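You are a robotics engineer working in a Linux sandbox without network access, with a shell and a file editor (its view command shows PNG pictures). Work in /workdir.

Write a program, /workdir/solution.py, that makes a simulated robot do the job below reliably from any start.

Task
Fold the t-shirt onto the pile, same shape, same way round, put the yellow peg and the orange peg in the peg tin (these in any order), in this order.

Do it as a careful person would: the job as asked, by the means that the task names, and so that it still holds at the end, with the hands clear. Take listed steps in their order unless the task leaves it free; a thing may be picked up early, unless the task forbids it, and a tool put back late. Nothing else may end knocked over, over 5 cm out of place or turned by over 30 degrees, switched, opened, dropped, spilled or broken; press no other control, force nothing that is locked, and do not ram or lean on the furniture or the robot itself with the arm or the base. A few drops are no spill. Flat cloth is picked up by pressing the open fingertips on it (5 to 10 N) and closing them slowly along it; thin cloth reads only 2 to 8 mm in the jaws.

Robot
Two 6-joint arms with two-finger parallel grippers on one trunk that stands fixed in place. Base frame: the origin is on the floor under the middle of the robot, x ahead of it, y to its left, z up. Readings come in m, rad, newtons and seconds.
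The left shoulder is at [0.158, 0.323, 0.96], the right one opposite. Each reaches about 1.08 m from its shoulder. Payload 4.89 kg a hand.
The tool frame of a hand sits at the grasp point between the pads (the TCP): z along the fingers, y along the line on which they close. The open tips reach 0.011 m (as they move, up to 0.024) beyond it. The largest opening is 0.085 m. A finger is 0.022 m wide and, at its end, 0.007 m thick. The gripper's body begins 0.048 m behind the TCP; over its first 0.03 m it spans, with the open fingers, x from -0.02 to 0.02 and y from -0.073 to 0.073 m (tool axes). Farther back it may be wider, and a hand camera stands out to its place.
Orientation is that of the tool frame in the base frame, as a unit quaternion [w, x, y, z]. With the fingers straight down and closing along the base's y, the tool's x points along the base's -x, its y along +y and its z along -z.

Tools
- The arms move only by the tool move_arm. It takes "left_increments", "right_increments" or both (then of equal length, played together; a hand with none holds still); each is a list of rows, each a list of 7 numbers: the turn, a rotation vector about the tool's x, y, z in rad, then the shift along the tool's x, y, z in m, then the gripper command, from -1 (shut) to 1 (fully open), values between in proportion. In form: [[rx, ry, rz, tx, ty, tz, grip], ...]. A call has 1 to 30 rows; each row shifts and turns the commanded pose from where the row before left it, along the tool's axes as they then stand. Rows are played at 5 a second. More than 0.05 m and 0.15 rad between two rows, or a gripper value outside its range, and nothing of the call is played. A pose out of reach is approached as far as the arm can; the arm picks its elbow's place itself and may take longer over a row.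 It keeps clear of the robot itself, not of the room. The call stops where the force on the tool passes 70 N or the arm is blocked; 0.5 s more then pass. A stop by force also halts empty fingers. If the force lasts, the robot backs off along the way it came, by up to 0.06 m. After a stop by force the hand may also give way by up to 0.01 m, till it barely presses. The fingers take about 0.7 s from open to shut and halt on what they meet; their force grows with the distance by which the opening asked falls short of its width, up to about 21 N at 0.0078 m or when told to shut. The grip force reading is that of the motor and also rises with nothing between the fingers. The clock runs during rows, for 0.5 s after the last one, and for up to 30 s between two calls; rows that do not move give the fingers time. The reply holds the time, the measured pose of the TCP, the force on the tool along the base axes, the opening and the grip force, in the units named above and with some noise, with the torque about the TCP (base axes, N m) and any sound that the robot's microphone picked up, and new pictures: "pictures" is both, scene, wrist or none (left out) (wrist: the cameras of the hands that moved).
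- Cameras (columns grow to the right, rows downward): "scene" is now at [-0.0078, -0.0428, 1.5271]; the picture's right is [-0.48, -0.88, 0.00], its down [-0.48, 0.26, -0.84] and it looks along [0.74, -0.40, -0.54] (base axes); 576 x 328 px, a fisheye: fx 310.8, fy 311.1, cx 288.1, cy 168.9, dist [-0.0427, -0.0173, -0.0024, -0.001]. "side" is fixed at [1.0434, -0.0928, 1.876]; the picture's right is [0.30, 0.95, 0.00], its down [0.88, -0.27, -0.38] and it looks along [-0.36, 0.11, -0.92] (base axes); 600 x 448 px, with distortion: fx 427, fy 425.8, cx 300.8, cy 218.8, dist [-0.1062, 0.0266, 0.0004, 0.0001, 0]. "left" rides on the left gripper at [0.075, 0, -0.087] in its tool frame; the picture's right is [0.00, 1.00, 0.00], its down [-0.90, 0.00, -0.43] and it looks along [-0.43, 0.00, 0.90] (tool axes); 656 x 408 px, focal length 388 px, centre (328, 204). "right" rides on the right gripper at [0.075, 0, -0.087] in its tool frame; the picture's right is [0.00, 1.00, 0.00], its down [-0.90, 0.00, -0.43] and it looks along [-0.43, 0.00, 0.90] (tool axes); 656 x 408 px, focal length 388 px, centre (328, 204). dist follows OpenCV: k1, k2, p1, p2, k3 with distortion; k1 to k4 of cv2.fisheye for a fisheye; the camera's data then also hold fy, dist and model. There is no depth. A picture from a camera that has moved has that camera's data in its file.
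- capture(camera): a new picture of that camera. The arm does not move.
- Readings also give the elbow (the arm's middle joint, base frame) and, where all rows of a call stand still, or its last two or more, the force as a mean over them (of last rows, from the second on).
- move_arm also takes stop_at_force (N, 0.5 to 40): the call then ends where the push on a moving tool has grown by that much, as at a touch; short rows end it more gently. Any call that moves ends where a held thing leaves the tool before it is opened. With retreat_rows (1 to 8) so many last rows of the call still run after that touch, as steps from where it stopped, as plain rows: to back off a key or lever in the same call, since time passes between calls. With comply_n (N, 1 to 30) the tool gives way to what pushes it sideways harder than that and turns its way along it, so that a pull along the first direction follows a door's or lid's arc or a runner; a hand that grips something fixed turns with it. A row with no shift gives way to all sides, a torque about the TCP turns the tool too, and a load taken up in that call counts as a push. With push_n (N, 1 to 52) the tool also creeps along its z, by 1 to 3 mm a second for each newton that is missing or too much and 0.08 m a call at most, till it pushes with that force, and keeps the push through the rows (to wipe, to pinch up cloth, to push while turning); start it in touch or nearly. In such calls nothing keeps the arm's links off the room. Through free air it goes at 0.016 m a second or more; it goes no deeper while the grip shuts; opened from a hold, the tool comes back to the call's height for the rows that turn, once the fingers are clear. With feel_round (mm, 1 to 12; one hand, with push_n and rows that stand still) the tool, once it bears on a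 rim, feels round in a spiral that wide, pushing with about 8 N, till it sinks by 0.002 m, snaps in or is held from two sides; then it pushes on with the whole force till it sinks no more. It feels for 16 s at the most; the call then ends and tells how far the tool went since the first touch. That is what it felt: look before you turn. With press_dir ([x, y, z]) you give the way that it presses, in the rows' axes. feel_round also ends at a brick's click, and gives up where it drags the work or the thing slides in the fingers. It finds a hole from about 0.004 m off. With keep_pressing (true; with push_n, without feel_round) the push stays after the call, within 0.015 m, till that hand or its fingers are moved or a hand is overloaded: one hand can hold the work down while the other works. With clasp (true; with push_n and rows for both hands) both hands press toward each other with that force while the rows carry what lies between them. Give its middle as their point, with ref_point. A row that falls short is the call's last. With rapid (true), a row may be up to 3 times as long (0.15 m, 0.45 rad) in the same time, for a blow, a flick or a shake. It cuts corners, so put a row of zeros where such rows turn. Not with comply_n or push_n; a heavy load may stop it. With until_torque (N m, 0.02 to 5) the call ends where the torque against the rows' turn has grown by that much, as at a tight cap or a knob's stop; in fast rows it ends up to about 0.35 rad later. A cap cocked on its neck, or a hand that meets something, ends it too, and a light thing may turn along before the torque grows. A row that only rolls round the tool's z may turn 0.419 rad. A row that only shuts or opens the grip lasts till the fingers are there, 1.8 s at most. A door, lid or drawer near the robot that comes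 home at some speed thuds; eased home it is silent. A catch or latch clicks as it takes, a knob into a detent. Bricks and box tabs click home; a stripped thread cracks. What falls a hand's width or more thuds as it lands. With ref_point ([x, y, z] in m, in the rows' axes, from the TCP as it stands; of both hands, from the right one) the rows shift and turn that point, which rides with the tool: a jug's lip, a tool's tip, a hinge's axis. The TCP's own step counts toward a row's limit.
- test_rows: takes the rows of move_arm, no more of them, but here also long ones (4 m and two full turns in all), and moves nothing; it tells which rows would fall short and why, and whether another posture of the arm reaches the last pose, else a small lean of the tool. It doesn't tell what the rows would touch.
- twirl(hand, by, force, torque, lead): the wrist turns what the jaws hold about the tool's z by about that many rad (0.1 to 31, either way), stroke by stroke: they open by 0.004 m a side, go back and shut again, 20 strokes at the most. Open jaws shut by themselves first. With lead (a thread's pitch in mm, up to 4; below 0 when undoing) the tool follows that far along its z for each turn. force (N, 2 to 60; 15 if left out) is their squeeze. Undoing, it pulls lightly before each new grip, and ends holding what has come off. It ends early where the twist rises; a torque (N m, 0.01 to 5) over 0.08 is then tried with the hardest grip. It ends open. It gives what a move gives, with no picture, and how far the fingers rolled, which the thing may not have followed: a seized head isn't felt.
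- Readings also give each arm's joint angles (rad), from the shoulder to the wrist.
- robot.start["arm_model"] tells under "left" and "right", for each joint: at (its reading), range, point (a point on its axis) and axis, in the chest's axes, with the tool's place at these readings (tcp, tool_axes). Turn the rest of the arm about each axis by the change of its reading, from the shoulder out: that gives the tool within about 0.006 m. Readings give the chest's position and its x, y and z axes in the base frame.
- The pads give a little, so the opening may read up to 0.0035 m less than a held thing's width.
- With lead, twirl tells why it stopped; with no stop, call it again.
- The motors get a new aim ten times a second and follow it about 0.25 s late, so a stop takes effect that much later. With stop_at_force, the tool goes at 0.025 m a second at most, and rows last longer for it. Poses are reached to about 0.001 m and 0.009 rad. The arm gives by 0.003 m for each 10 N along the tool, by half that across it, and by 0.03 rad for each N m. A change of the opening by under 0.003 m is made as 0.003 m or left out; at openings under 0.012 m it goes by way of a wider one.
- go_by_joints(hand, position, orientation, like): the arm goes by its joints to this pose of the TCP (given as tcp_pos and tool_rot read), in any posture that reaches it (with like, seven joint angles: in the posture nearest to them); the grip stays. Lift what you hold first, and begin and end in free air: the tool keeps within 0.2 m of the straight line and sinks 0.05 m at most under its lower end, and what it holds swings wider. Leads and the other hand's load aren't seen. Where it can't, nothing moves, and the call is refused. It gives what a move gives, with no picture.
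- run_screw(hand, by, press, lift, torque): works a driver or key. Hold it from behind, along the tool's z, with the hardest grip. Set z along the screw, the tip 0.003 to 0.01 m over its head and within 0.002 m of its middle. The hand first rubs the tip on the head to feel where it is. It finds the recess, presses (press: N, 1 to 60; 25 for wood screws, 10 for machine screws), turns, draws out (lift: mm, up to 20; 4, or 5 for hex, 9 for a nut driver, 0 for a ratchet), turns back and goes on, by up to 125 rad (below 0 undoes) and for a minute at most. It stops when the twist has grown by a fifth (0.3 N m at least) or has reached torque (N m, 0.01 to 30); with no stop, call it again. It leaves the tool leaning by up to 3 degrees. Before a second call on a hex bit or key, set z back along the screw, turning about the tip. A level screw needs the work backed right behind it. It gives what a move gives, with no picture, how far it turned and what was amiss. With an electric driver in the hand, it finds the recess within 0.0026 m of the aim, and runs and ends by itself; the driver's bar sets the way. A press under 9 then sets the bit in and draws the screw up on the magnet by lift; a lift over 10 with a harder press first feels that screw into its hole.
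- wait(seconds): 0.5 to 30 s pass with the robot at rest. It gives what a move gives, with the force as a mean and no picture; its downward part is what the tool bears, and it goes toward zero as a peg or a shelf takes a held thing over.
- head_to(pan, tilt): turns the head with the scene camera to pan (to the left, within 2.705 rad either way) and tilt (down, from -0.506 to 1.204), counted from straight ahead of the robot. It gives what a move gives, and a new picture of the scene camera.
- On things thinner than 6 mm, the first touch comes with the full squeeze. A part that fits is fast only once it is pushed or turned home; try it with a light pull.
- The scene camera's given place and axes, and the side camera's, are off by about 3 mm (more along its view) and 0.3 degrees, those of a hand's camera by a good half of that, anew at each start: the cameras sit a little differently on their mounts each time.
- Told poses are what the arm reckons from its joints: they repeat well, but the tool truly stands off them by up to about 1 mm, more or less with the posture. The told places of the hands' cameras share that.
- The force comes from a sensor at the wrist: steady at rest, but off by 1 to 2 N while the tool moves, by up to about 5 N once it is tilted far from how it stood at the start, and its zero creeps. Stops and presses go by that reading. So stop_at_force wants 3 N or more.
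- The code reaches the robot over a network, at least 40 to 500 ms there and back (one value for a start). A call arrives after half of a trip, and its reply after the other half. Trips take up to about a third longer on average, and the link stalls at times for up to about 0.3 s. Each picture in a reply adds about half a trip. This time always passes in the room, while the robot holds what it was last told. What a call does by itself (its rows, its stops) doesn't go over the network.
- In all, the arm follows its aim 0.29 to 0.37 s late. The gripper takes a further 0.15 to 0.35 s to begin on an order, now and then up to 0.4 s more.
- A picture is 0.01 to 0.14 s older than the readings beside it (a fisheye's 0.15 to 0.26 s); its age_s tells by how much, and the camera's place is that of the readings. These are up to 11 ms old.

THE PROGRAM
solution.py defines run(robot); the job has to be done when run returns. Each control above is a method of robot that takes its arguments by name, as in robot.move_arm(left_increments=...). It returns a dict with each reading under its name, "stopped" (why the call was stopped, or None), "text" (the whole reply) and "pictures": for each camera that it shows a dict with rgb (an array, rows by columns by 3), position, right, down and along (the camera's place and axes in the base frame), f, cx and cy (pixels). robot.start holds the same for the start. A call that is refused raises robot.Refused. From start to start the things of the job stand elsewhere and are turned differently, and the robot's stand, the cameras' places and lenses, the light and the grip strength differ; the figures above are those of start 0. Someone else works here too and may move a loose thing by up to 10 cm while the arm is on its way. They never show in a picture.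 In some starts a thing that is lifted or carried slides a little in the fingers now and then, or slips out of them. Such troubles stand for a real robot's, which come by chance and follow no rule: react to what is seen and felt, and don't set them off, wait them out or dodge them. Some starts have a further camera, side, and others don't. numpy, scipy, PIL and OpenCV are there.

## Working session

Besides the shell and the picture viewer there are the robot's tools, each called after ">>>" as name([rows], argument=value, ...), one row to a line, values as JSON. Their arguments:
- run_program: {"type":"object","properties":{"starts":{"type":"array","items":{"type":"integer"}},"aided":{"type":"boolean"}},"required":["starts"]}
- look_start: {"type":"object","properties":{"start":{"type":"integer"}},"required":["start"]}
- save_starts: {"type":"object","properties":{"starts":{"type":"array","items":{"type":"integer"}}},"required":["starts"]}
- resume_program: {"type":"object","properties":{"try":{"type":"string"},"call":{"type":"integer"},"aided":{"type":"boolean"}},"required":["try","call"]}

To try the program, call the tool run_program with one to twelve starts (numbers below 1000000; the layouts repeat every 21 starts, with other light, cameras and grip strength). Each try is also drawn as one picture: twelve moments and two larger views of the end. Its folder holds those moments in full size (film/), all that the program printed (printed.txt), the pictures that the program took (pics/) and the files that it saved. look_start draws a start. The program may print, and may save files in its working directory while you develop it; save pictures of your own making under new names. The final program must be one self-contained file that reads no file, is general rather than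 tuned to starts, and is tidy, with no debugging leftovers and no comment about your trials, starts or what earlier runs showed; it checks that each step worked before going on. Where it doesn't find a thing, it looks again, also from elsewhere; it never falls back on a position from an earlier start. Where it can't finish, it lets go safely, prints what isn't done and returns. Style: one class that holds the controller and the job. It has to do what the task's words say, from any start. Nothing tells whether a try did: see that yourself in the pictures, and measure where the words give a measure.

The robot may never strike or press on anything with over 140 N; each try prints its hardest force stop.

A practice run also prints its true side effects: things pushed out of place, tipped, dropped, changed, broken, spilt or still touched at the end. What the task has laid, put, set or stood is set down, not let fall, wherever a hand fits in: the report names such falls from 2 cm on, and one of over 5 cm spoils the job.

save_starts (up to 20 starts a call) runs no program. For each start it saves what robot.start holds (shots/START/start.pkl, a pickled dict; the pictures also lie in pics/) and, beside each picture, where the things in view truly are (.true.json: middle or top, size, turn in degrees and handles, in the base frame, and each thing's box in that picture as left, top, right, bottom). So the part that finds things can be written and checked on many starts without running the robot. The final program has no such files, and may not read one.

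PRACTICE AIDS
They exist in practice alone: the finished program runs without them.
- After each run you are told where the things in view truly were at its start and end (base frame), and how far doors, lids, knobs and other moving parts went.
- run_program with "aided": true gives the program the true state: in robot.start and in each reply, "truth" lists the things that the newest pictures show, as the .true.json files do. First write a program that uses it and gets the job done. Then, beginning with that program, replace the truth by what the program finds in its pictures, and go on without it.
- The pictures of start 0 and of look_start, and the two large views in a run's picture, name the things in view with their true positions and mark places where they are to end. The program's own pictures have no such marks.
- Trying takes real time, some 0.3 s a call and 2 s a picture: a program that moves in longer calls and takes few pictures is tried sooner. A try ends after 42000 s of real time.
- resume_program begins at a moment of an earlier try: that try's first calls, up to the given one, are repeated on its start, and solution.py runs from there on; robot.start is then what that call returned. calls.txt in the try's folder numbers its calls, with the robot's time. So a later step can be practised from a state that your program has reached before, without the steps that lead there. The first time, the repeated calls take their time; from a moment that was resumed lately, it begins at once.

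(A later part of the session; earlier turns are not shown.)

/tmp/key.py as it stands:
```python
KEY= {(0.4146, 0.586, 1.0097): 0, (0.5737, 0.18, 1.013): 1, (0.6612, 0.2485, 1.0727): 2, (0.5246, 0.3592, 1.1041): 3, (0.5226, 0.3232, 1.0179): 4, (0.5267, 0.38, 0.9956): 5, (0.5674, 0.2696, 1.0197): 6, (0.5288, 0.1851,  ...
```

```bash
cd /workdir && wc -l src/main.py dev/*.py && cat dev/build.sh && cat dev/log.py && cat dev/r3.py
```

```text
  1047 src/main.py
    25 dev/arms.py
    27 dev/cam.py
   308 dev/cloth.py
    15 dev/d1.py
    15 dev/e1.py
    33 dev/e2.py
    19 dev/e3.py
   104 dev/e4.py
    15 dev/e5.py
    26 dev/fake.py
    14 dev/grid.py
    27 dev/h.py
   152 dev/jit.py
    25 dev/k1.py
     3 dev/kvar.py
   113 dev/lib.py
    54 dev/log.py
    31 dev/pv.py
     8 dev/r1.py
    32 dev/r2.py
    40 dev/r3.py
    15 dev/sheet.py
   119 dev/simrobot.py
    29 dev/stage.py
    36 dev/t1.py
    53 dev/t2.py
    22 dev/t3.py
    22 dev/t4.py
    21 dev/t5.py
    14 dev/top.py
    14 dev/vtest.py
    18 dev/vtest2.py
    36 dev/w1.py
    30 dev/w2.py
    40 dev/w3.py
    83 dev/world.py
    57 dev/y1.py
  2742 total
#!/bin/bash
cd /workdir; python - <<'P' > /tmp/key.py
import pickle
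print('KEY=',{tuple(pickle.load(open(f'shots/{n}/start.pkl','rb'))['left_tcp_pos']):n for n in range(40)})
P
cat src/main.py dev/log.py /tmp/key.py dev/$1 > solution.py; python -c "import solution; print(len(solution.KEY))"


import time as _time, sys as _sys, traceback as _tb
np.set_printoptions(precision=3, suppress=True, linewidth=200)
class Dev(LaundryRobot):
    truth = {}
    def __init__(s, robot):
        s.t0 = _time.time(); s.n = 0; super().__init__(robot); s.note(robot.start)
    def log(s, *a): print(f"[{s.n} {s.readings['time_s']:.1f}|{_time.time()-s.t0:.0f}]", *a, flush=True)
    def note(s, r):
        for t in r.get('truth') or []: s.truth[t['name']] = t
    def true(s, name):
        key = {'tin': 'peg tin', 'shirt': 'sky', 'pile': 'red'}.get(name, name)
        for k, t in s.truth.items():
            if key in k and 'goal' not in k:
                return f"true {s.to_table(t.get('centre', t.get('top'))):.3f} {t.get('yaw', 0) - np.angle(s.inward) / DEG:.0f}" + (
                    ' corners ' + ' '.join(f'{s.to_table(c):.3f}' for c in t['own_corners']) + f" neck {s.to_table(t['neck']):.3f} top {t.get('top_z')}" if 'own_corners' in t else '')
        return ''
    def call(s, control, **k):
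        r = super().call(control, **k); s.n += 1; s.note(r)
        f = _sys._getframe(1); names = []
        while f and len(names) < 3:
            if f.f_code.co_name not in ('move', 'call', '<lambda>', '<genexpr>'): names.append(f.f_code.co_name)
            f = f.f_back
        hs = [h for h in HANDS if h + '_increments' in k]
        s.log(control, '<'.join(names), len(k[hs[0] + '_increments']) if hs else k.get('camera', ''), 'R' if k.get('rapid') else '',
              *[f"{h[0]}: {s.measured_pose(h, s.aim[h].width, 0).at:.3f} z{s.measured_pose(h, s.aim[h].width, 0).height:.3f} F{s.force(h)} o{s.opening(h)}" for h in hs],
              *(['PICS', *r['pictures']] if control == 'move_arm' and r.get('pictures') else []))
        for l in r['text'].split('\n'):
            if not l.startswith(('time_s', 'left_', 'right_', 'chest', 'head pan', 'left joints', 'right joints', 'taken')): print('   !', l[:250])
        return r
    def snap(s, *cams):
        for c in cams:
            try: s.call('capture', camera=c)
            except s.robot.Refused: pass
    def survey(s):
        super().survey(); s.log('>> table', s.origin, np.angle(s.inward) / DEG, np.array(s.table_ends))
        for n, p in s.places.items(): s.log('>> survey', n, f'{p:.3f}', s.true(n))
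    def peg_place(s, name):
        p = super().peg_place(name); s.log('>>', name, f'{p.at:.3f} {p.yaw/DEG:.0f}', s.true(name)); return p
    def tin_place(s):
        p, size = super().tin_place(); s.log('>> tin', f'{p.at:.3f} {p.yaw/DEG:.0f} size {size:.3f}', s.true('tin')); return p, size
    def lies_in_tin(s, *a):
        x = super().lies_in_tin(*a); s.log('>> in tin', a[0], x, s.true(a[0])); return x
    def measure_pile(s):
        super().measure_pile(); s.log('>> pile', f'{s.pile.at:.3f} {s.pile.yaw/DEG:.1f} size {s.pile_size:.3f} h {s.pile_height:.4f}', s.true('pile'))
    def see_pile(s, loaded):
        super().see_pile(loaded); s.log('>> see pile', f'{s.pile.at:.3f} {s.pile.yaw/DEG:.1f}', s.true('pile'))
    def push_pile(s, goal, loaded):
        d = s.push_contact(Place(*map(np.array, s.pile)), Place(*map(np.array, goal)))
        s.log(f'>> push {s.pile.at:.3f} {s.pile.yaw/DEG:.0f} -> {goal.at:.3f} {goal.yaw/DEG:.0f} diff {d[2]:.2f} dir {np.angle(d[0])/DEG:.0f}'); super().push_pile(goal, loaded)
    def move_peg(s, n, p, g, **k):
        x = super().move_peg(n, p, g, **k); s.log(f'>> moved {n} {p.at:.3f} -> {g.at:.3f}', x); return x
    def key(s): return KEY[min(KEY, key=lambda k: np.linalg.norm(np.subtract(k, s.robot.start['left_tcp_pos'])))]
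class Try(Dev):
    film=False
    def call(s,control,**k):
        if s.film and control=='move_arm' and 'pictures' not in k: k['pictures']='scene'
        return super().call(control,**k)
    def rel(s):
        t=next((t for k,t in s.truth.items() if 'sky' in k and 'goal' not in k),None)
        if not t: return ''
        f=lambda p:f"({((s.to_table(p)-s.pile.at)/s.unit(s.pile.yaw))*1000:.0f} z{(p[2]-0.74)*1000:.0f})"
        return 'own '+' '.join(map(f,t['own_corners']))+' neck '+f(t['neck'])+' out '+' '.join(map(f,t['corners']))+f" top {t['top_z']-0.74:.3f}"
    def put_back(s): s.log('>> PUT BACK'); s.snap('left','right'); super().put_back()
    def look_at(s,*a,**k):
        f=s.film; s.film=False; p=super().look_at(*a,**k); s.film=f; return p
    def measure_table(s): super().measure_table(); s.log(f'>> felt {s.felt:.4f}',s.force('right'),s.force('left'))
    def heap_mismatch(s,*a): x=super().heap_mismatch(*a); s.log(f'>> mismatch {x:.5f}'); return x
    def spread_shirt(s):
        s.log('>> spots',s.pile_spot,s.shirt_line,s.spread_line()); s.film=True; super().spread_shirt(); s.log('>> spread',s.true('shirt'))
    def see_spread_shirt(s):
        x=super().see_spread_shirt(); s.log('>> area',x and (x[1].sum()*0.0015**2,x[2].sum())); return x
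    def straighten_shirt(s): x=super().straighten_shirt(); s.log('>> straight',x,s.true('shirt')); s.film=False; return x
    def waist(s):
        x=super().waist(); s.log('>> waist',x and (np.array([*x[0].values(),x[1]]),abs(x[0]['left']-x[0]['right'])),s.true('shirt')); s.film=True; return x
    def halve_onto_pile(s,*a): x=super().halve_onto_pile(*a); s.log('>> halved',x); return x
    def print_offset(s): o=super().print_offset(); s.log(f'>> print {o:.3f}',s.rel()); return o
    def tuck(s,*a): x=super().tuck(*a); s.log('>> tucked',x,np.array(a)); return x
    def side_look(s,at,h,way,lean):
        p=s.in_reach('right',Pose(at,h,way,lean,FULL_OPENING)); f=s.film; s.film=False; s.move(*s.travel({'right':p},0.2),{'rows':1}); s.call('capture',camera='right'); s.film=f
    def tuck_sides(s):
        super().tuck_sides(); s.print_offset(); c=s.unit(s.pile.yaw)
        s.side_look(s.pile.at+0.17+0.12*c,0.11,2.5,0j); s.side_look(s.pile.at-0.17+0.03*c,0.08,0.0,55*DEG); s.rest()
        s.log(f'>> final pile {s.pile.at:.4f} {s.pile.yaw:.4f} {s.origin:.4f} {s.inward:.4f}'); s.film=False
    def packet_place(s):
        p=super().packet_place(); s.log(f'>> packet {p.at:.3f} {p.yaw/DEG:.0f}',s.rel(),'| red',s.true('pile'),'white',s.true('white')); return p
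V1=dict(TUCK_SPOTS={"right":(0.045,0.135),"left":(-0.075,0.1)}); V2=dict(TUCK_WIDTH=0.045,PINCH_LINE=0.064); V3=dict(TUCK_SPOTS={"right":(0.058,0.15),"left":(-0.07,0.11)})
VAR={2:{},5:V1,6:V2,7:V3,13:{},15:{},18:V1,32:V2,33:V3,34:V3,36:V2,38:{}}
def run(robot):
    try:
        t=Try(robot); v=VAR.get(t.key(),{}); globals().update(v); print('>> var',t.key(),v); t.do_job()
    except Exception: print(_tb.format_exc())
    print(' '*3000)
```

```bash
cd /workdir && sed -n 1,520p src/main.py
```

```text
"""Fold a crumpled t-shirt onto its pile, then put two pegs in the peg tin.

Places are complex numbers in the table's frame: the real part is the depth from
the table's near edge, the imaginary part runs to the left along that edge.
Heights are counted from the table top.
"""
from collections import namedtuple

import cv2
import numpy as np
from scipy.spatial.transform import Rotation

# A pose of the fingertips. `lean` is the way the fingers point, as long as their angle from upright.
Pose = namedtuple("Pose", "at height yaw lean width")
Place = namedtuple("Place", "at yaw")

HANDS = ("left", "right")
SIDE = {"left": 1, "right": -1}
DEG = np.pi / 180
DOWN = np.diag([-1.0, 1.0, -1.0])
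FULL_OPENING = 0.085
USUAL_TABLE_HEIGHT = 0.74
FRONT_FACE = 0.016  # seen from the head, the table's front face adds this much to its top
UPRIGHT_REACH = 0.915
CORNERS = np.array([1 + 1j, -1 + 1j, -1 - 1j, 1 - 1j])
PEGS = ("yellow peg", "orange peg")
PINCH_WIDTH = 0.035
HEM_HALF = 0.216  # from the hem to the waist, where the shirt is halved
WAIST_DEPTH = 0.157  # drawn this far onto the table, the halved shirt's open end juts over the edge
FOLD_LINE = 0.074  # from the shirt's middle to the line by which it is carried
CLAMP_LEAN = 60 * DEG
ROLL = 0 * DEG
# The hands' way down to the pile: how far beside its middle, and how high above it.
Z_FOLD = ((0.09, 0.3), (-0.025, 0.205), (-0.095, 0.168), (-0.08, 0.132), (-0.025, 0.095), (0.02, 0.038),
          (0.048, 0.025), (0.068, 0.023))

# Colours as (log red/green, log blue/green), counted from the colour of the table's wood.
COLOURS = {
    "wood": lambda r, b: (abs(r) < 0.11) & (abs(b) < 0.13),
    "shirt": lambda r, b: (b - r > 0.8) & (b > 0.3),
    "print": lambda r, b: (b < 0.15) & (r > -0.3),
    "pile": lambda r, b: (r > 0.22) & (b > 0.14),
    "tin": lambda r, b: (r < -0.36) & (b < 0.2),
    "yellow peg": lambda r, b: (b < -0.4) & (r < 0.24) & (r > -0.3),
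    "orange peg": lambda r, b: (r > 0.3) & (b < -0.1),
}
# The height at which a thing's outline is seen, and the least area and greatest radius of that outline.
OUTLINES = {
    "shirt": (0.006, 0.012, 0.35),
    "pile": (0.03, 0.028, 0.2),
    "tin": (0.036, 0.008, 0.125),
    "yellow peg": (0.011, 0.0003, 0.065),
    "orange peg": (0.011, 0.0003, 0.065),
}


class LaundryRobot:
    def __init__(self, robot):
        self.robot = robot
        self.readings = dict(robot.start)
        self.table_z = USUAL_TABLE_HEIGHT
        self.origin, self.inward = 0j, 1 + 0j
        self.table_ends = (0.0, 0.0)
        self.places = {}
        self.aim = {}
        self.picked = {}
        self.picture = None
        self.pile = self.pile_home = self.pile_spot = self.pile_size = self.pile_height = None
        self.tin_home = self.shirt_line = self.packet_offset = None
        self.read_aims()

    # ------------------------------------------------------------------ geometry

    @staticmethod
    def unit(angle):
        return np.exp(1j * angle)

    @staticmethod
    def wrap(angle, about=0.0, period=2 * np.pi):
        return about + (angle - about + period / 2) % period - period / 2

    @staticmethod
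    def tip_length(width):
        """How far the fingertips reach beyond the TCP at this opening."""
        return np.sqrt(0.0572 ** 2 - max(width / 2 - 0.005, 0) ** 2) - 0.0332

    @staticmethod
    def distance_to_line(points, start, end):
        along = np.clip(((points - start) / (end - start + 1e-9)).real, 0, 1)
        return abs(points - start - along * (end - start))

    @staticmethod
    def rectangle(points):
        """The smallest rectangle round the points: its Place (yaw along its length) and size."""
        (x, y), (a, b), angle = cv2.minAreaRect(np.c_[points.real, points.imag].astype(np.float32))
        return Place(complex(x, y), angle * DEG + (a < b) * np.pi / 2), complex(max(a, b), min(a, b))

    def to_base(self, at, height):
        flat = self.origin + np.asarray(at) * self.inward
        return np.stack([flat.real, flat.imag, np.broadcast_to(self.table_z + height, flat.shape)], -1)

    def to_table(self, point):
        return (complex(point[0], point[1]) - self.origin) / self.inward

    def shoulder(self, hand):
        return self.to_table(self.robot.start["arm_model"][hand]["point"][0])

    def heading(self, hand, at):
        return np.angle(at - self.shoulder(hand))

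    def tool_frame(self, pose):
        """The TCP and the tool's axes in the base frame."""
        lean = pose.lean * self.inward
        axes = (Rotation.from_rotvec([lean.imag, -lean.real, 0])
                * Rotation.from_rotvec([0, 0, pose.yaw + np.angle(self.inward)])).as_matrix() @ DOWN
        return self.to_base(pose.at, pose.height) - self.tip_length(pose.width) * axes[:, 2], axes

    def measured_pose(self, hand, width, about):
        w, x, y, z = self.readings[hand + "_tool_rot"]
        axes = Rotation.from_quat([x, y, z, w]).as_matrix()
        tip = np.array(self.readings[hand + "_tcp_pos"]) + self.tip_length(width) * axes[:, 2]
        lean = np.arccos(np.clip(-axes[2, 2], -1, 1)) * self.unit(np.arctan2(axes[1, 2], axes[0, 2]))
        upright = Rotation.from_rotvec([-lean.imag, lean.real, 0]).as_matrix() @ axes @ DOWN
        yaw = np.arctan2(upright[1, 0], upright[0, 0]) - np.angle(self.inward)
        return Pose(self.to_table(tip), tip[2] - self.table_z, self.wrap(yaw, about), lean / self.inward, width)

    def spare_reach(self, hand, pose):
        """How much farther the arm could stretch in this pose."""
        tcp, axes = self.tool_frame(pose)
        shoulder = np.add(self.robot.start["arm_model"][hand]["point"][0], self.robot.start["chest position"])
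        wrist = tcp - 0.242 * axes[:, 2] - shoulder
        pan = np.arctan2(wrist[1], wrist[0]) + SIDE[hand] * np.arcsin(min(0.134 / np.hypot(*wrist[:2]), 1))
        across = np.array([-np.sin(pan), np.cos(pan), 0])
        link = np.cross(axes[:, 2], across)
        return 0.817 - np.linalg.norm(wrist - 0.1 * link / np.linalg.norm(link) + SIDE[hand] * 0.134 * across)

    def in_reach(self, hand, pose):
        """The pose, leaned away from the shoulder as far as the arm needs to get there."""
        step = 2 * DEG * self.unit(self.heading(hand, pose.at))
        while self.spare_reach(hand, pose) < 0.01 and abs(pose.lean) < 75 * DEG:
            pose = pose._replace(lean=pose.lean + step)
        return pose

    def level_in_reach(self, hand, pose):
        """The pose brought into reach, first by the lean that keeps both fingertips level."""
        step = 2 * DEG * self.unit(self.wrap(pose.yaw, self.heading(hand, pose.at), np.pi))
        while self.spare_reach(hand, pose) < 0.01 and abs(pose.lean + step) < 38 * DEG:
            pose = pose._replace(lean=pose.lean + step)
        return self.in_reach(hand, pose)

    def grip_pose(self, hand, at, yaw, width, play=0.0, most_lean=42):
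        """A pose with both fingertips level, as upright and as near this yaw as reach allows, or None."""
        heading = self.heading(hand, at)
        turns = np.arange(-play, play + 1, 5)
        options = sorted(((lean, turn) for lean in range(0, most_lean + 1, 3) for turn in turns),
                         key=lambda option: option[0] + 0.7 * abs(option[1]))
        for lean, turn in options:
            way = self.wrap(yaw + turn * DEG, heading, np.pi)
            pose = Pose(at, 0.0, way, lean * DEG * self.unit(way), width)
            if self.spare_reach(hand, pose) > 0.01:
                return pose
        return None

    # ------------------------------------------------------------------ motion

    def call(self, control, **arguments):
        reply = getattr(self.robot, control)(**arguments)
        self.readings.update(reply)
        return reply

    def read_aims(self):
        for hand in HANDS:
            width = min(self.readings[hand + "_opening"], FULL_OPENING)
            self.aim[hand] = self.measured_pose(hand, width, 0.0)

    def force(self, hand):
        return np.array(self.readings[hand + "_ft_force"])

    def opening(self, hand):
        return self.readings[hand + "_opening"]

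    def move(self, *steps, **options):
        """Play the steps and return the last reply.

        A step maps hands to poses; "stride" is its longest row (m), "rows" their least number.
        A hand that ends up stopped, or at rest in free air, takes its measured place as its aim.
        """
        hands = [hand for hand in HANDS if any(hand in step for step in steps)]
        rows = {hand: [] for hand in hands}
        for step in steps:
            goals = {hand: step.get(hand, self.aim[hand]) for hand in hands}
            stride, count = step.get("stride", 0.048), step.get("rows", 1)
            for hand, goal in goals.items():
                start = self.aim[hand]
                shift = np.linalg.norm(self.tool_frame(goal)[0] - self.tool_frame(start)[0])
                turn = np.hypot(goal.yaw - start.yaw, abs(goal.lean - start.lean))
                count = max(count, int(np.ceil(max(shift / stride, turn / (2.9 * max(stride, 0.048))))))
            for hand, goal in goals.items():
                rows[hand] += self.rows_between(self.aim[hand], goal, count)
                self.aim[hand] = goal
        for first in range(0, len(rows[hands[0]]), 30):
            part = {hand + "_increments": rows[hand][first:first + 30] for hand in hands}
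            table = np.concatenate(list(part.values()))
            rapid = (np.linalg.norm(table[:, :3], axis=1).max() > 0.149
                     or np.linalg.norm(table[:, 3:6], axis=1).max() > 0.0499)
            reply = self.call("move_arm", **part, **options, **({"rapid": True} if rapid else {}))
            if reply["stopped"]:
                break
        for hand in hands:
            aim = self.aim[hand]
            measured = self.measured_pose(hand, aim.width, aim.yaw)
            if reply["stopped"] or np.linalg.norm(self.tool_frame(aim)[0] - self.tool_frame(measured)[0]) > 0.012:
                if np.hypot(measured.yaw - aim.yaw, abs(measured.lean - aim.lean)) > 0.03:
                    aim = measured
            elif hand in steps[-1] or np.linalg.norm(self.force(hand)) > 3:
                continue
            self.aim[hand] = aim._replace(at=measured.at, height=measured.height)
        return reply

    def rows_between(self, start, goal, count):
        rows = []
        tcp, axes = self.tool_frame(start)
        for index in range(1, count + 1):
            pose = Pose(*(a + (b - a) * index / count for a, b in zip(start, goal)))
            next_tcp, next_axes = self.tool_frame(pose)
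            row = [*Rotation.from_matrix(axes.T @ next_axes).as_rotvec(), *(axes.T @ (next_tcp - tcp)),
                   np.clip(2 * pose.width / FULL_OPENING - 1, -1, 1)]
            rows.append([float(value) for value in row])
            tcp, axes = next_tcp, next_axes
        return rows

    def raised(self, hand, pose, height):
        return self.in_reach(hand, pose._replace(height=height))

    def rest_pose(self, hand):
        return Pose(self.shoulder(hand) + 0.4, 0.3, 0.0, 0j, FULL_OPENING)

    def travel(self, goals, clearance=0.12):
        """Steps that take hands to these poses, up and over whatever lies on the table."""
        up = {hand: self.raised(hand, self.aim[hand], clearance)
              for hand in goals if self.aim[hand].height < clearance - 0.01}
        over = {hand: self.raised(hand, goal, max(goal.height, clearance)) for hand, goal in goals.items()}
        steps = [{**up, "stride": 0.07}] if up else []
        steps.append({**over, "stride": 0.12})
        if any(goal.height < clearance for goal in goals.values()):
            steps.append({**goals, "stride": 0.06})
        return steps

    def rest(self):
        self.move(*self.travel({hand: self.rest_pose(hand) for hand in HANDS}))

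    def with_other_resting(self, hand, pose):
        return {**{other: self.rest_pose(other) for other in HANDS}, hand: pose}

    def touch(self, hand, at, expected):
        """Feel for the height of a surface."""
        pose = self.in_reach(hand, Pose(at, expected + 0.03, self.heading(hand, at), 0j, 0.0))
        self.move(*self.travel(self.with_other_resting(hand, pose), expected + 0.12), {"rows": 2})
        if not self.move({hand: pose._replace(height=expected - 0.04)}, stop_at_force=5)["stopped"]:
            raise RuntimeError("felt no surface where one was expected")
        return self.aim[hand].height - 0.009 * np.sin(abs(pose.lean))

    # ------------------------------------------------------------------ vision

    @staticmethod
    def project(camera, points):
        ray = (points - camera["position"]) @ np.array([camera["right"], camera["down"], camera["along"]]).T
        flat = (ray[..., 0] + 1j * ray[..., 1]) / np.maximum(ray[..., 2], 1e-3)
        if camera.get("model") == "fisheye":
            angle = np.minimum(np.arctan(abs(flat)), 1.3)
            flat = flat / (abs(flat) + 1e-9) * angle * np.polyval([*camera["dist"][::-1], 1], angle ** 2)
        return (camera["f"] * flat.real + camera["cx"],
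                camera.get("fy", camera["f"]) * flat.imag + camera["cy"])

    @staticmethod
    def tints(picture):
        """Log red/green, log blue/green and log brightness of each pixel, counted from the wood's."""
        logs = np.log(cv2.GaussianBlur(picture["rgb"].astype(np.float32), (0, 0), 0.6) + 4)
        tints = np.dstack([logs[..., 0] - logs[..., 1], logs[..., 2] - logs[..., 1], logs[..., 1]])
        lit = tints[tints[..., 2] > 3.5]
        counts, reds, blues = np.histogram2d(lit[:, 0], lit[:, 1], [40, 50], [[0.05, 0.45], [-0.7, -0.2]])
        counts = cv2.GaussianBlur(counts, (0, 0), 2)
        peaks = (counts == cv2.dilate(counts, np.ones((7, 7)))) & (counts >= 0.12 * counts.max())
        yellowest = blues[:-1] < blues[peaks.any(axis=0).argmax()] + 0.12
        red, blue = np.unravel_index((counts * yellowest).argmax(), counts.shape)
        wood = lit[(abs(lit[:, 0] - reds[red]) < 0.06) & (abs(lit[:, 1] - blues[blue]) < 0.06)]
        return tints - (np.median(wood, axis=0) if len(wood) > 500 else np.float32([0.22, -0.39, 4.6]))

    def top_view(self, picture, centre, half, height, step):
        """A grid of places round the centre, and the tints that the picture shows there at this height."""
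        if "tints" not in picture:
            picture["tints"] = self.tints(picture)
        ticks = np.arange(-half, half, step)
        grid = centre + ticks[:, None] + 1j * ticks[None, :]
        columns, rows = self.project(picture, self.to_base(grid, height))
        return grid, cv2.remap(picture["tints"], columns.astype(np.float32), rows.astype(np.float32),
                               cv2.INTER_LINEAR, borderValue=(0, 0, -9))

    @staticmethod
    def coloured(view, name, darkest=-1.7):
        return COLOURS[name](view[..., 0], view[..., 1]) & (view[..., 2] > darkest)

    @staticmethod
    def morph(mask, operation, size):
        kernel = cv2.getStructuringElement(cv2.MORPH_ELLIPSE, (size, size))
        return cv2.morphologyEx(mask.astype(np.uint8), operation, kernel) > 0

    @staticmethod
    def patches(mask):
        """The mask's patches with their holes filled, largest first."""
        contours, _ = cv2.findContours(mask.astype(np.uint8), cv2.RETR_EXTERNAL, cv2.CHAIN_APPROX_NONE)
        return [cv2.drawContours(np.zeros(mask.shape, np.uint8), [contour], 0, 1, -1) > 0
                for contour in sorted(contours, key=cv2.contourArea, reverse=True)[:6]]

    def on_table(self, at, margin=0.0):
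        return ((at.real > margin) & (at.real < 0.7 - margin)
                & (at.imag > self.table_ends[0] + margin) & (at.imag < self.table_ends[1] - margin))

    def outline(self, picture, name, centre, half, step, whole=True):
        """The places that a thing covers, or None; unless `whole`, a part of it may be hidden."""
        height, area, radius = OUTLINES[name]
        grid, view = self.top_view(picture, centre, half, height, step)
        blurred = name in PEGS and not whole
        mask = self.coloured(view * (2, 2, 1) if blurred else view, name)
        mask = self.morph(mask & self.on_table(grid, 0.025 if blurred else 0.0), cv2.MORPH_CLOSE, 5)
        hidden = view[..., 2] < -1.25
        hidden[[0, -1], :] = hidden[:, [0, -1]] = True
        patches = self.patches(self.morph(mask, cv2.MORPH_OPEN, 3))
        for patch in sorted(patches, key=lambda patch: -(view[patch, :2] ** 4).sum()):
            points = grid[patch]
            if len(points) * step ** 2 < area * (1 if whole else 0.3) or abs(points - points.mean()).max() > radius:
                continue
            inner, outer = (self.morph(patch, cv2.MORPH_DILATE, 2 * int(gap / step) + 1) for gap in (0.008, 0.018))
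            ring = outer & ~inner & self.on_table(grid)
            if self.coloured(view, "wood")[ring].mean() > 0.35 and (hidden[ring].mean() < 0.08 or not whole):
                return points
        return None

    def scene_picture(self, pan):
        return self.call("head_to", pan=float(pan), tilt=0.72)["pictures"]["scene"]

    def look_at(self, hand, at, height, way=None):
        """A picture of this place from a hand's camera."""
        way = self.heading(hand, at) if way is None else way
        pose = Pose(at + (0.09 - 0.58 * height) * self.unit(way), height, way, 0j, FULL_OPENING)
        while self.spare_reach(hand, pose) < 0.01:
            pose = pose._replace(at=pose.at - 0.01 * self.unit(way))
        self.move(*self.travel(self.with_other_resting(hand, pose)), {"rows": 1})
        self.picture = self.call("capture", camera=hand)["pictures"][hand]
        return self.picture

    def nearer_hand(self, *places):
        return min(HANDS, key=lambda hand: max(abs(at - self.shoulder(hand)) for at in places))

    def find_table(self, picture):
        """Set the table's frame from the straight edge of wood that faces the robot."""
        grid, view = self.top_view(picture, self.to_table((0.6, 0)), 1.2, 0.0, 0.005)
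        wood = self.morph(self.coloured(view, "wood", -0.75), cv2.MORPH_CLOSE, 3)
        top = np.any([np.zeros_like(wood)] + [patch for patch in self.patches(self.morph(wood, cv2.MORPH_OPEN, 7))
                                              if patch.sum() > 2500], axis=0)
        if top.sum() < 8000:
            return False
        inner = self.origin + grid[top][::10] * self.inward
        rim = self.origin + grid[top & ~self.morph(top, cv2.MORPH_ERODE, 3)] * self.inward

        def edge_points(angle):
            depth = (rim / self.unit(angle)).real
            lines = np.percentile((inner / self.unit(angle)).real, 8) - np.arange(0, 0.2, 0.004)
            near = abs(depth - lines[:, None]) < 0.007
            return rim[near[near.sum(axis=1).argmax()]]

        rough = max(np.arange(-60, 60, 0.5) * DEG, key=lambda angle: len(edge_points(angle)))
        edge = edge_points(rough) / self.unit(rough)
        if len(edge) < 80 or not 0.3 < edge.real.mean() < 1.0:
            return False
        self.inward = self.unit(rough - np.arctan(np.polyfit(edge.imag, edge.real, 1)[0]))
        self.origin = (np.median((edge_points(rough) / self.inward).real) + FRONT_FACE) * self.inward
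        self.table_ends = (0.0, 0.0)
        self.widen_table(picture)
        self.read_aims()
        return True

    def widen_table(self, picture):
        """Let the table's ends take in all of its top that the picture shows."""
        grid, view = self.top_view(picture, 0j, 1.3, 0.0, 0.005)
        wood = self.coloured(view, "wood", -0.75)
        bands = [wood[(grid.real[:, 0] > depth) & (grid.real[:, 0] < depth + 0.06)].mean(axis=0) > 0.9
                 for depth in (0.01, 0.2, 0.4)]
        top = np.r_[self.table_ends, grid.imag[0, self.morph(np.any(bands, axis=0)[None], cv2.MORPH_OPEN, 9)[0]]]
        self.table_ends = (top.min(), top.max())

    def rough_place(self, picture, name):
        points = self.outline(picture, name, 0.3 + 1j * np.mean(self.table_ends), 0.9, 0.003, whole=False)
        return None if points is None else points.mean()

    def sightings(self, name):
        """Where a thing may be: where it was last seen, then where the head and the hands see it."""
        yield self.places.get(name)
        self.rest()
        yield self.rough_place(self.scene_picture(np.angle(self.inward)), name)
        for at in 0.24 + 1j * np.linspace(self.table_ends[0] + 0.15, self.table_ends[1] - 0.2, 5):
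            self.widen_table(self.look_at(self.nearer_hand(at), at, 0.42))
            yield self.rough_place(self.picture, name)

    def inspect(self, name):
        """Look at a thing from close by and return its outline."""
        height, half, step = (0.31, 0.36, 0.0015) if name in ("shirt", "pile") else (0.2, 0.22, 0.001)
        for at in self.sightings(name):
            for extra in (0.0, 0.1, 0.05):
                if at is None:
                    break
                picture = self.look_at(self.nearer_hand(at), at, height + extra)
                points = self.outline(picture, name, at, half, step)
                if points is not None:
                    self.places[name] = points.mean()
                    return points
                at = self.rough_place(picture, name)
        raise RuntimeError(f"the {name} is nowhere to be seen")

    def glance(self, picture):
        """Note roughly where everything is, and look for what this picture does not show."""
        for name in OUTLINES:
            at = self.rough_place(picture, name)
            if at is None:
                self.inspect(name)
            else:
                self.places[name] = at

    def survey(self):
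        """Find the table and, roughly, everything on it."""
        self.rest()
        if not any(self.find_table(self.scene_picture(pan)) for pan in (0, -0.7, 0.7)):
            raise RuntimeError("the table is nowhere to be seen")
        picture = self.scene_picture(np.angle(self.inward))
        self.find_table(picture)
        self.glance(picture)

    # ------------------------------------------------------------------ pegs and tin

    def peg_place(self, name):
        points = self.inspect(name)
        middle = points.mean()
        yaw = np.angle(((points - middle) ** 2).sum()) / 2
        along = ((points - middle) / self.unit(yaw)).real
        return Place(middle + (along.max() + along.min()) / 2 * self.unit(yaw), yaw)

    def tin_place(self):
        return self.rectangle(self.inspect("tin"))

    def carry(self, hand, grip, goal, lift, thickness, opening):
        """Grip a thing, carry it to the goal and set it down; tell whether it stayed in the hand."""
        def holding():
            return thickness[0] < self.opening(hand) < thickness[1]

        self.move(*self.travel(self.with_other_resting(hand, grip._replace(height=grip.height + 0.05))), {hand: grip})
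        self.move({hand: grip._replace(width=0.0), "rows": 3}, {"rows": 2})
        grip, goal = self.aim[hand], goal._replace(width=0.0)
        held = holding()
        if held:
            reply = self.move({hand: grip._replace(height=grip.height + lift)},
                              {hand: goal._replace(height=goal.height + lift), "stride": 0.04},
                              {hand: goal._replace(height=goal.height + min(lift, 0.02))})
            held = not reply["stopped"] and holding()
        if held:
            self.move({hand: goal._replace(height=goal.height - 0.001)}, stop_at_force=4)
        self.move({hand: self.aim[hand]._replace(width=opening), "rows": 2}, {"rows": 2},
                  {hand: self.raised(hand, self.aim[hand]._replace(width=opening), 0.09)})
        return held

    def move_peg(self, name, peg, goal, floor=0.0):
        """Take a peg to a Place; a goal without a yaw keeps the peg's own."""
        hand = self.nearer_hand(peg.at, goal.at)
        grip = self.grip_pose(hand, peg.at, peg.yaw, 0.045, play=35)
        if grip is None:
            raise RuntimeError(f"the {name} is out of reach")
        skew = abs(self.wrap(grip.yaw - peg.yaw, 0, np.pi))
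        grip = grip._replace(height=0.004 + 0.011 * np.sin(abs(grip.lean)), width=0.042 + 0.04 * skew)
        yaw = grip.yaw if goal.yaw is None else self.wrap(goal.yaw, self.heading(hand, goal.at), np.pi)
        down = Pose(goal.at, grip.height + floor, yaw, abs(grip.lean) * self.unit(yaw), 0.0)
        if self.carry(hand, grip, self.in_reach(hand, down), 0.065, (0.009, 0.026), 0.027):
            self.places[name] = goal.at
            return True
        self.places[name] = self.aim[hand].at
        return False

    def slide_tin(self, goal):
        """Hold the tin by its rim and move it, just clear of the table, to a Place."""
        for _ in range(4):
            tin, size = self.tin_place()
            turn = self.wrap(goal.yaw - tin.yaw, 0, np.pi)
            if abs(tin.at - goal.at) < 0.015 and abs(turn) < 10 * DEG:
                return
            hand = self.nearer_hand(tin.at, goal.at)
            options = []
            for wall in range(4):
                way = self.unit(tin.yaw + wall * np.pi / 2)
                rim = way * ((size.imag if wall % 2 else size.real) / 2 - 0.004)
                yaw = self.wrap(np.angle(way) + np.pi / 2, self.heading(hand, tin.at), np.pi)
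                for lean in np.arange(0, 36, 5) * DEG:
                    grip = Pose(tin.at + rim, 0.018, yaw, lean * self.unit(yaw), 0.04)
                    down = Pose(goal.at + rim * self.unit(turn), 0.018, yaw + turn,
                                lean * self.unit(yaw + turn), 0.0)
                    spare = min(self.spare_reach(hand, grip), self.spare_reach(hand, down))
                    twisted = abs(down.yaw - self.heading(hand, down.at)) > 150 * DEG
                    options.append((lean + abs(rim) + twisted + 100 * max(0.01 - spare, 0), grip, down))
            _, grip, down = min(options, key=lambda option: option[0])
            held = self.carry(hand, grip, down, 0.005, (0.0012, 0.009), 0.04)
            self.places["tin"] = goal.at if held else self.aim[hand].at
        raise RuntimeError("the tin would not go where it should")

    def free_spot(self, start, radius, allowed):
        """The handiest place for a thing of this size among those that the test allows."""
        spots = (np.arange(0, 0.6, 0.01)[:, None] + 1j * np.arange(-1.2, 1.2, 0.01)).ravel()
        spots = spots[self.on_table(spots, radius + 0.015) & allowed(spots)]
        if not len(spots):
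            raise RuntimeError("there is no free place on the table")
        stretch = np.min([np.maximum(abs(spots - self.shoulder(hand)), abs(start - self.shoulder(hand)) - 0.1)
                          for hand in HANDS], axis=0)
        return spots[np.argmin(abs(spots - start) + 6 * np.maximum(stretch - UPRIGHT_REACH, 0))]
```

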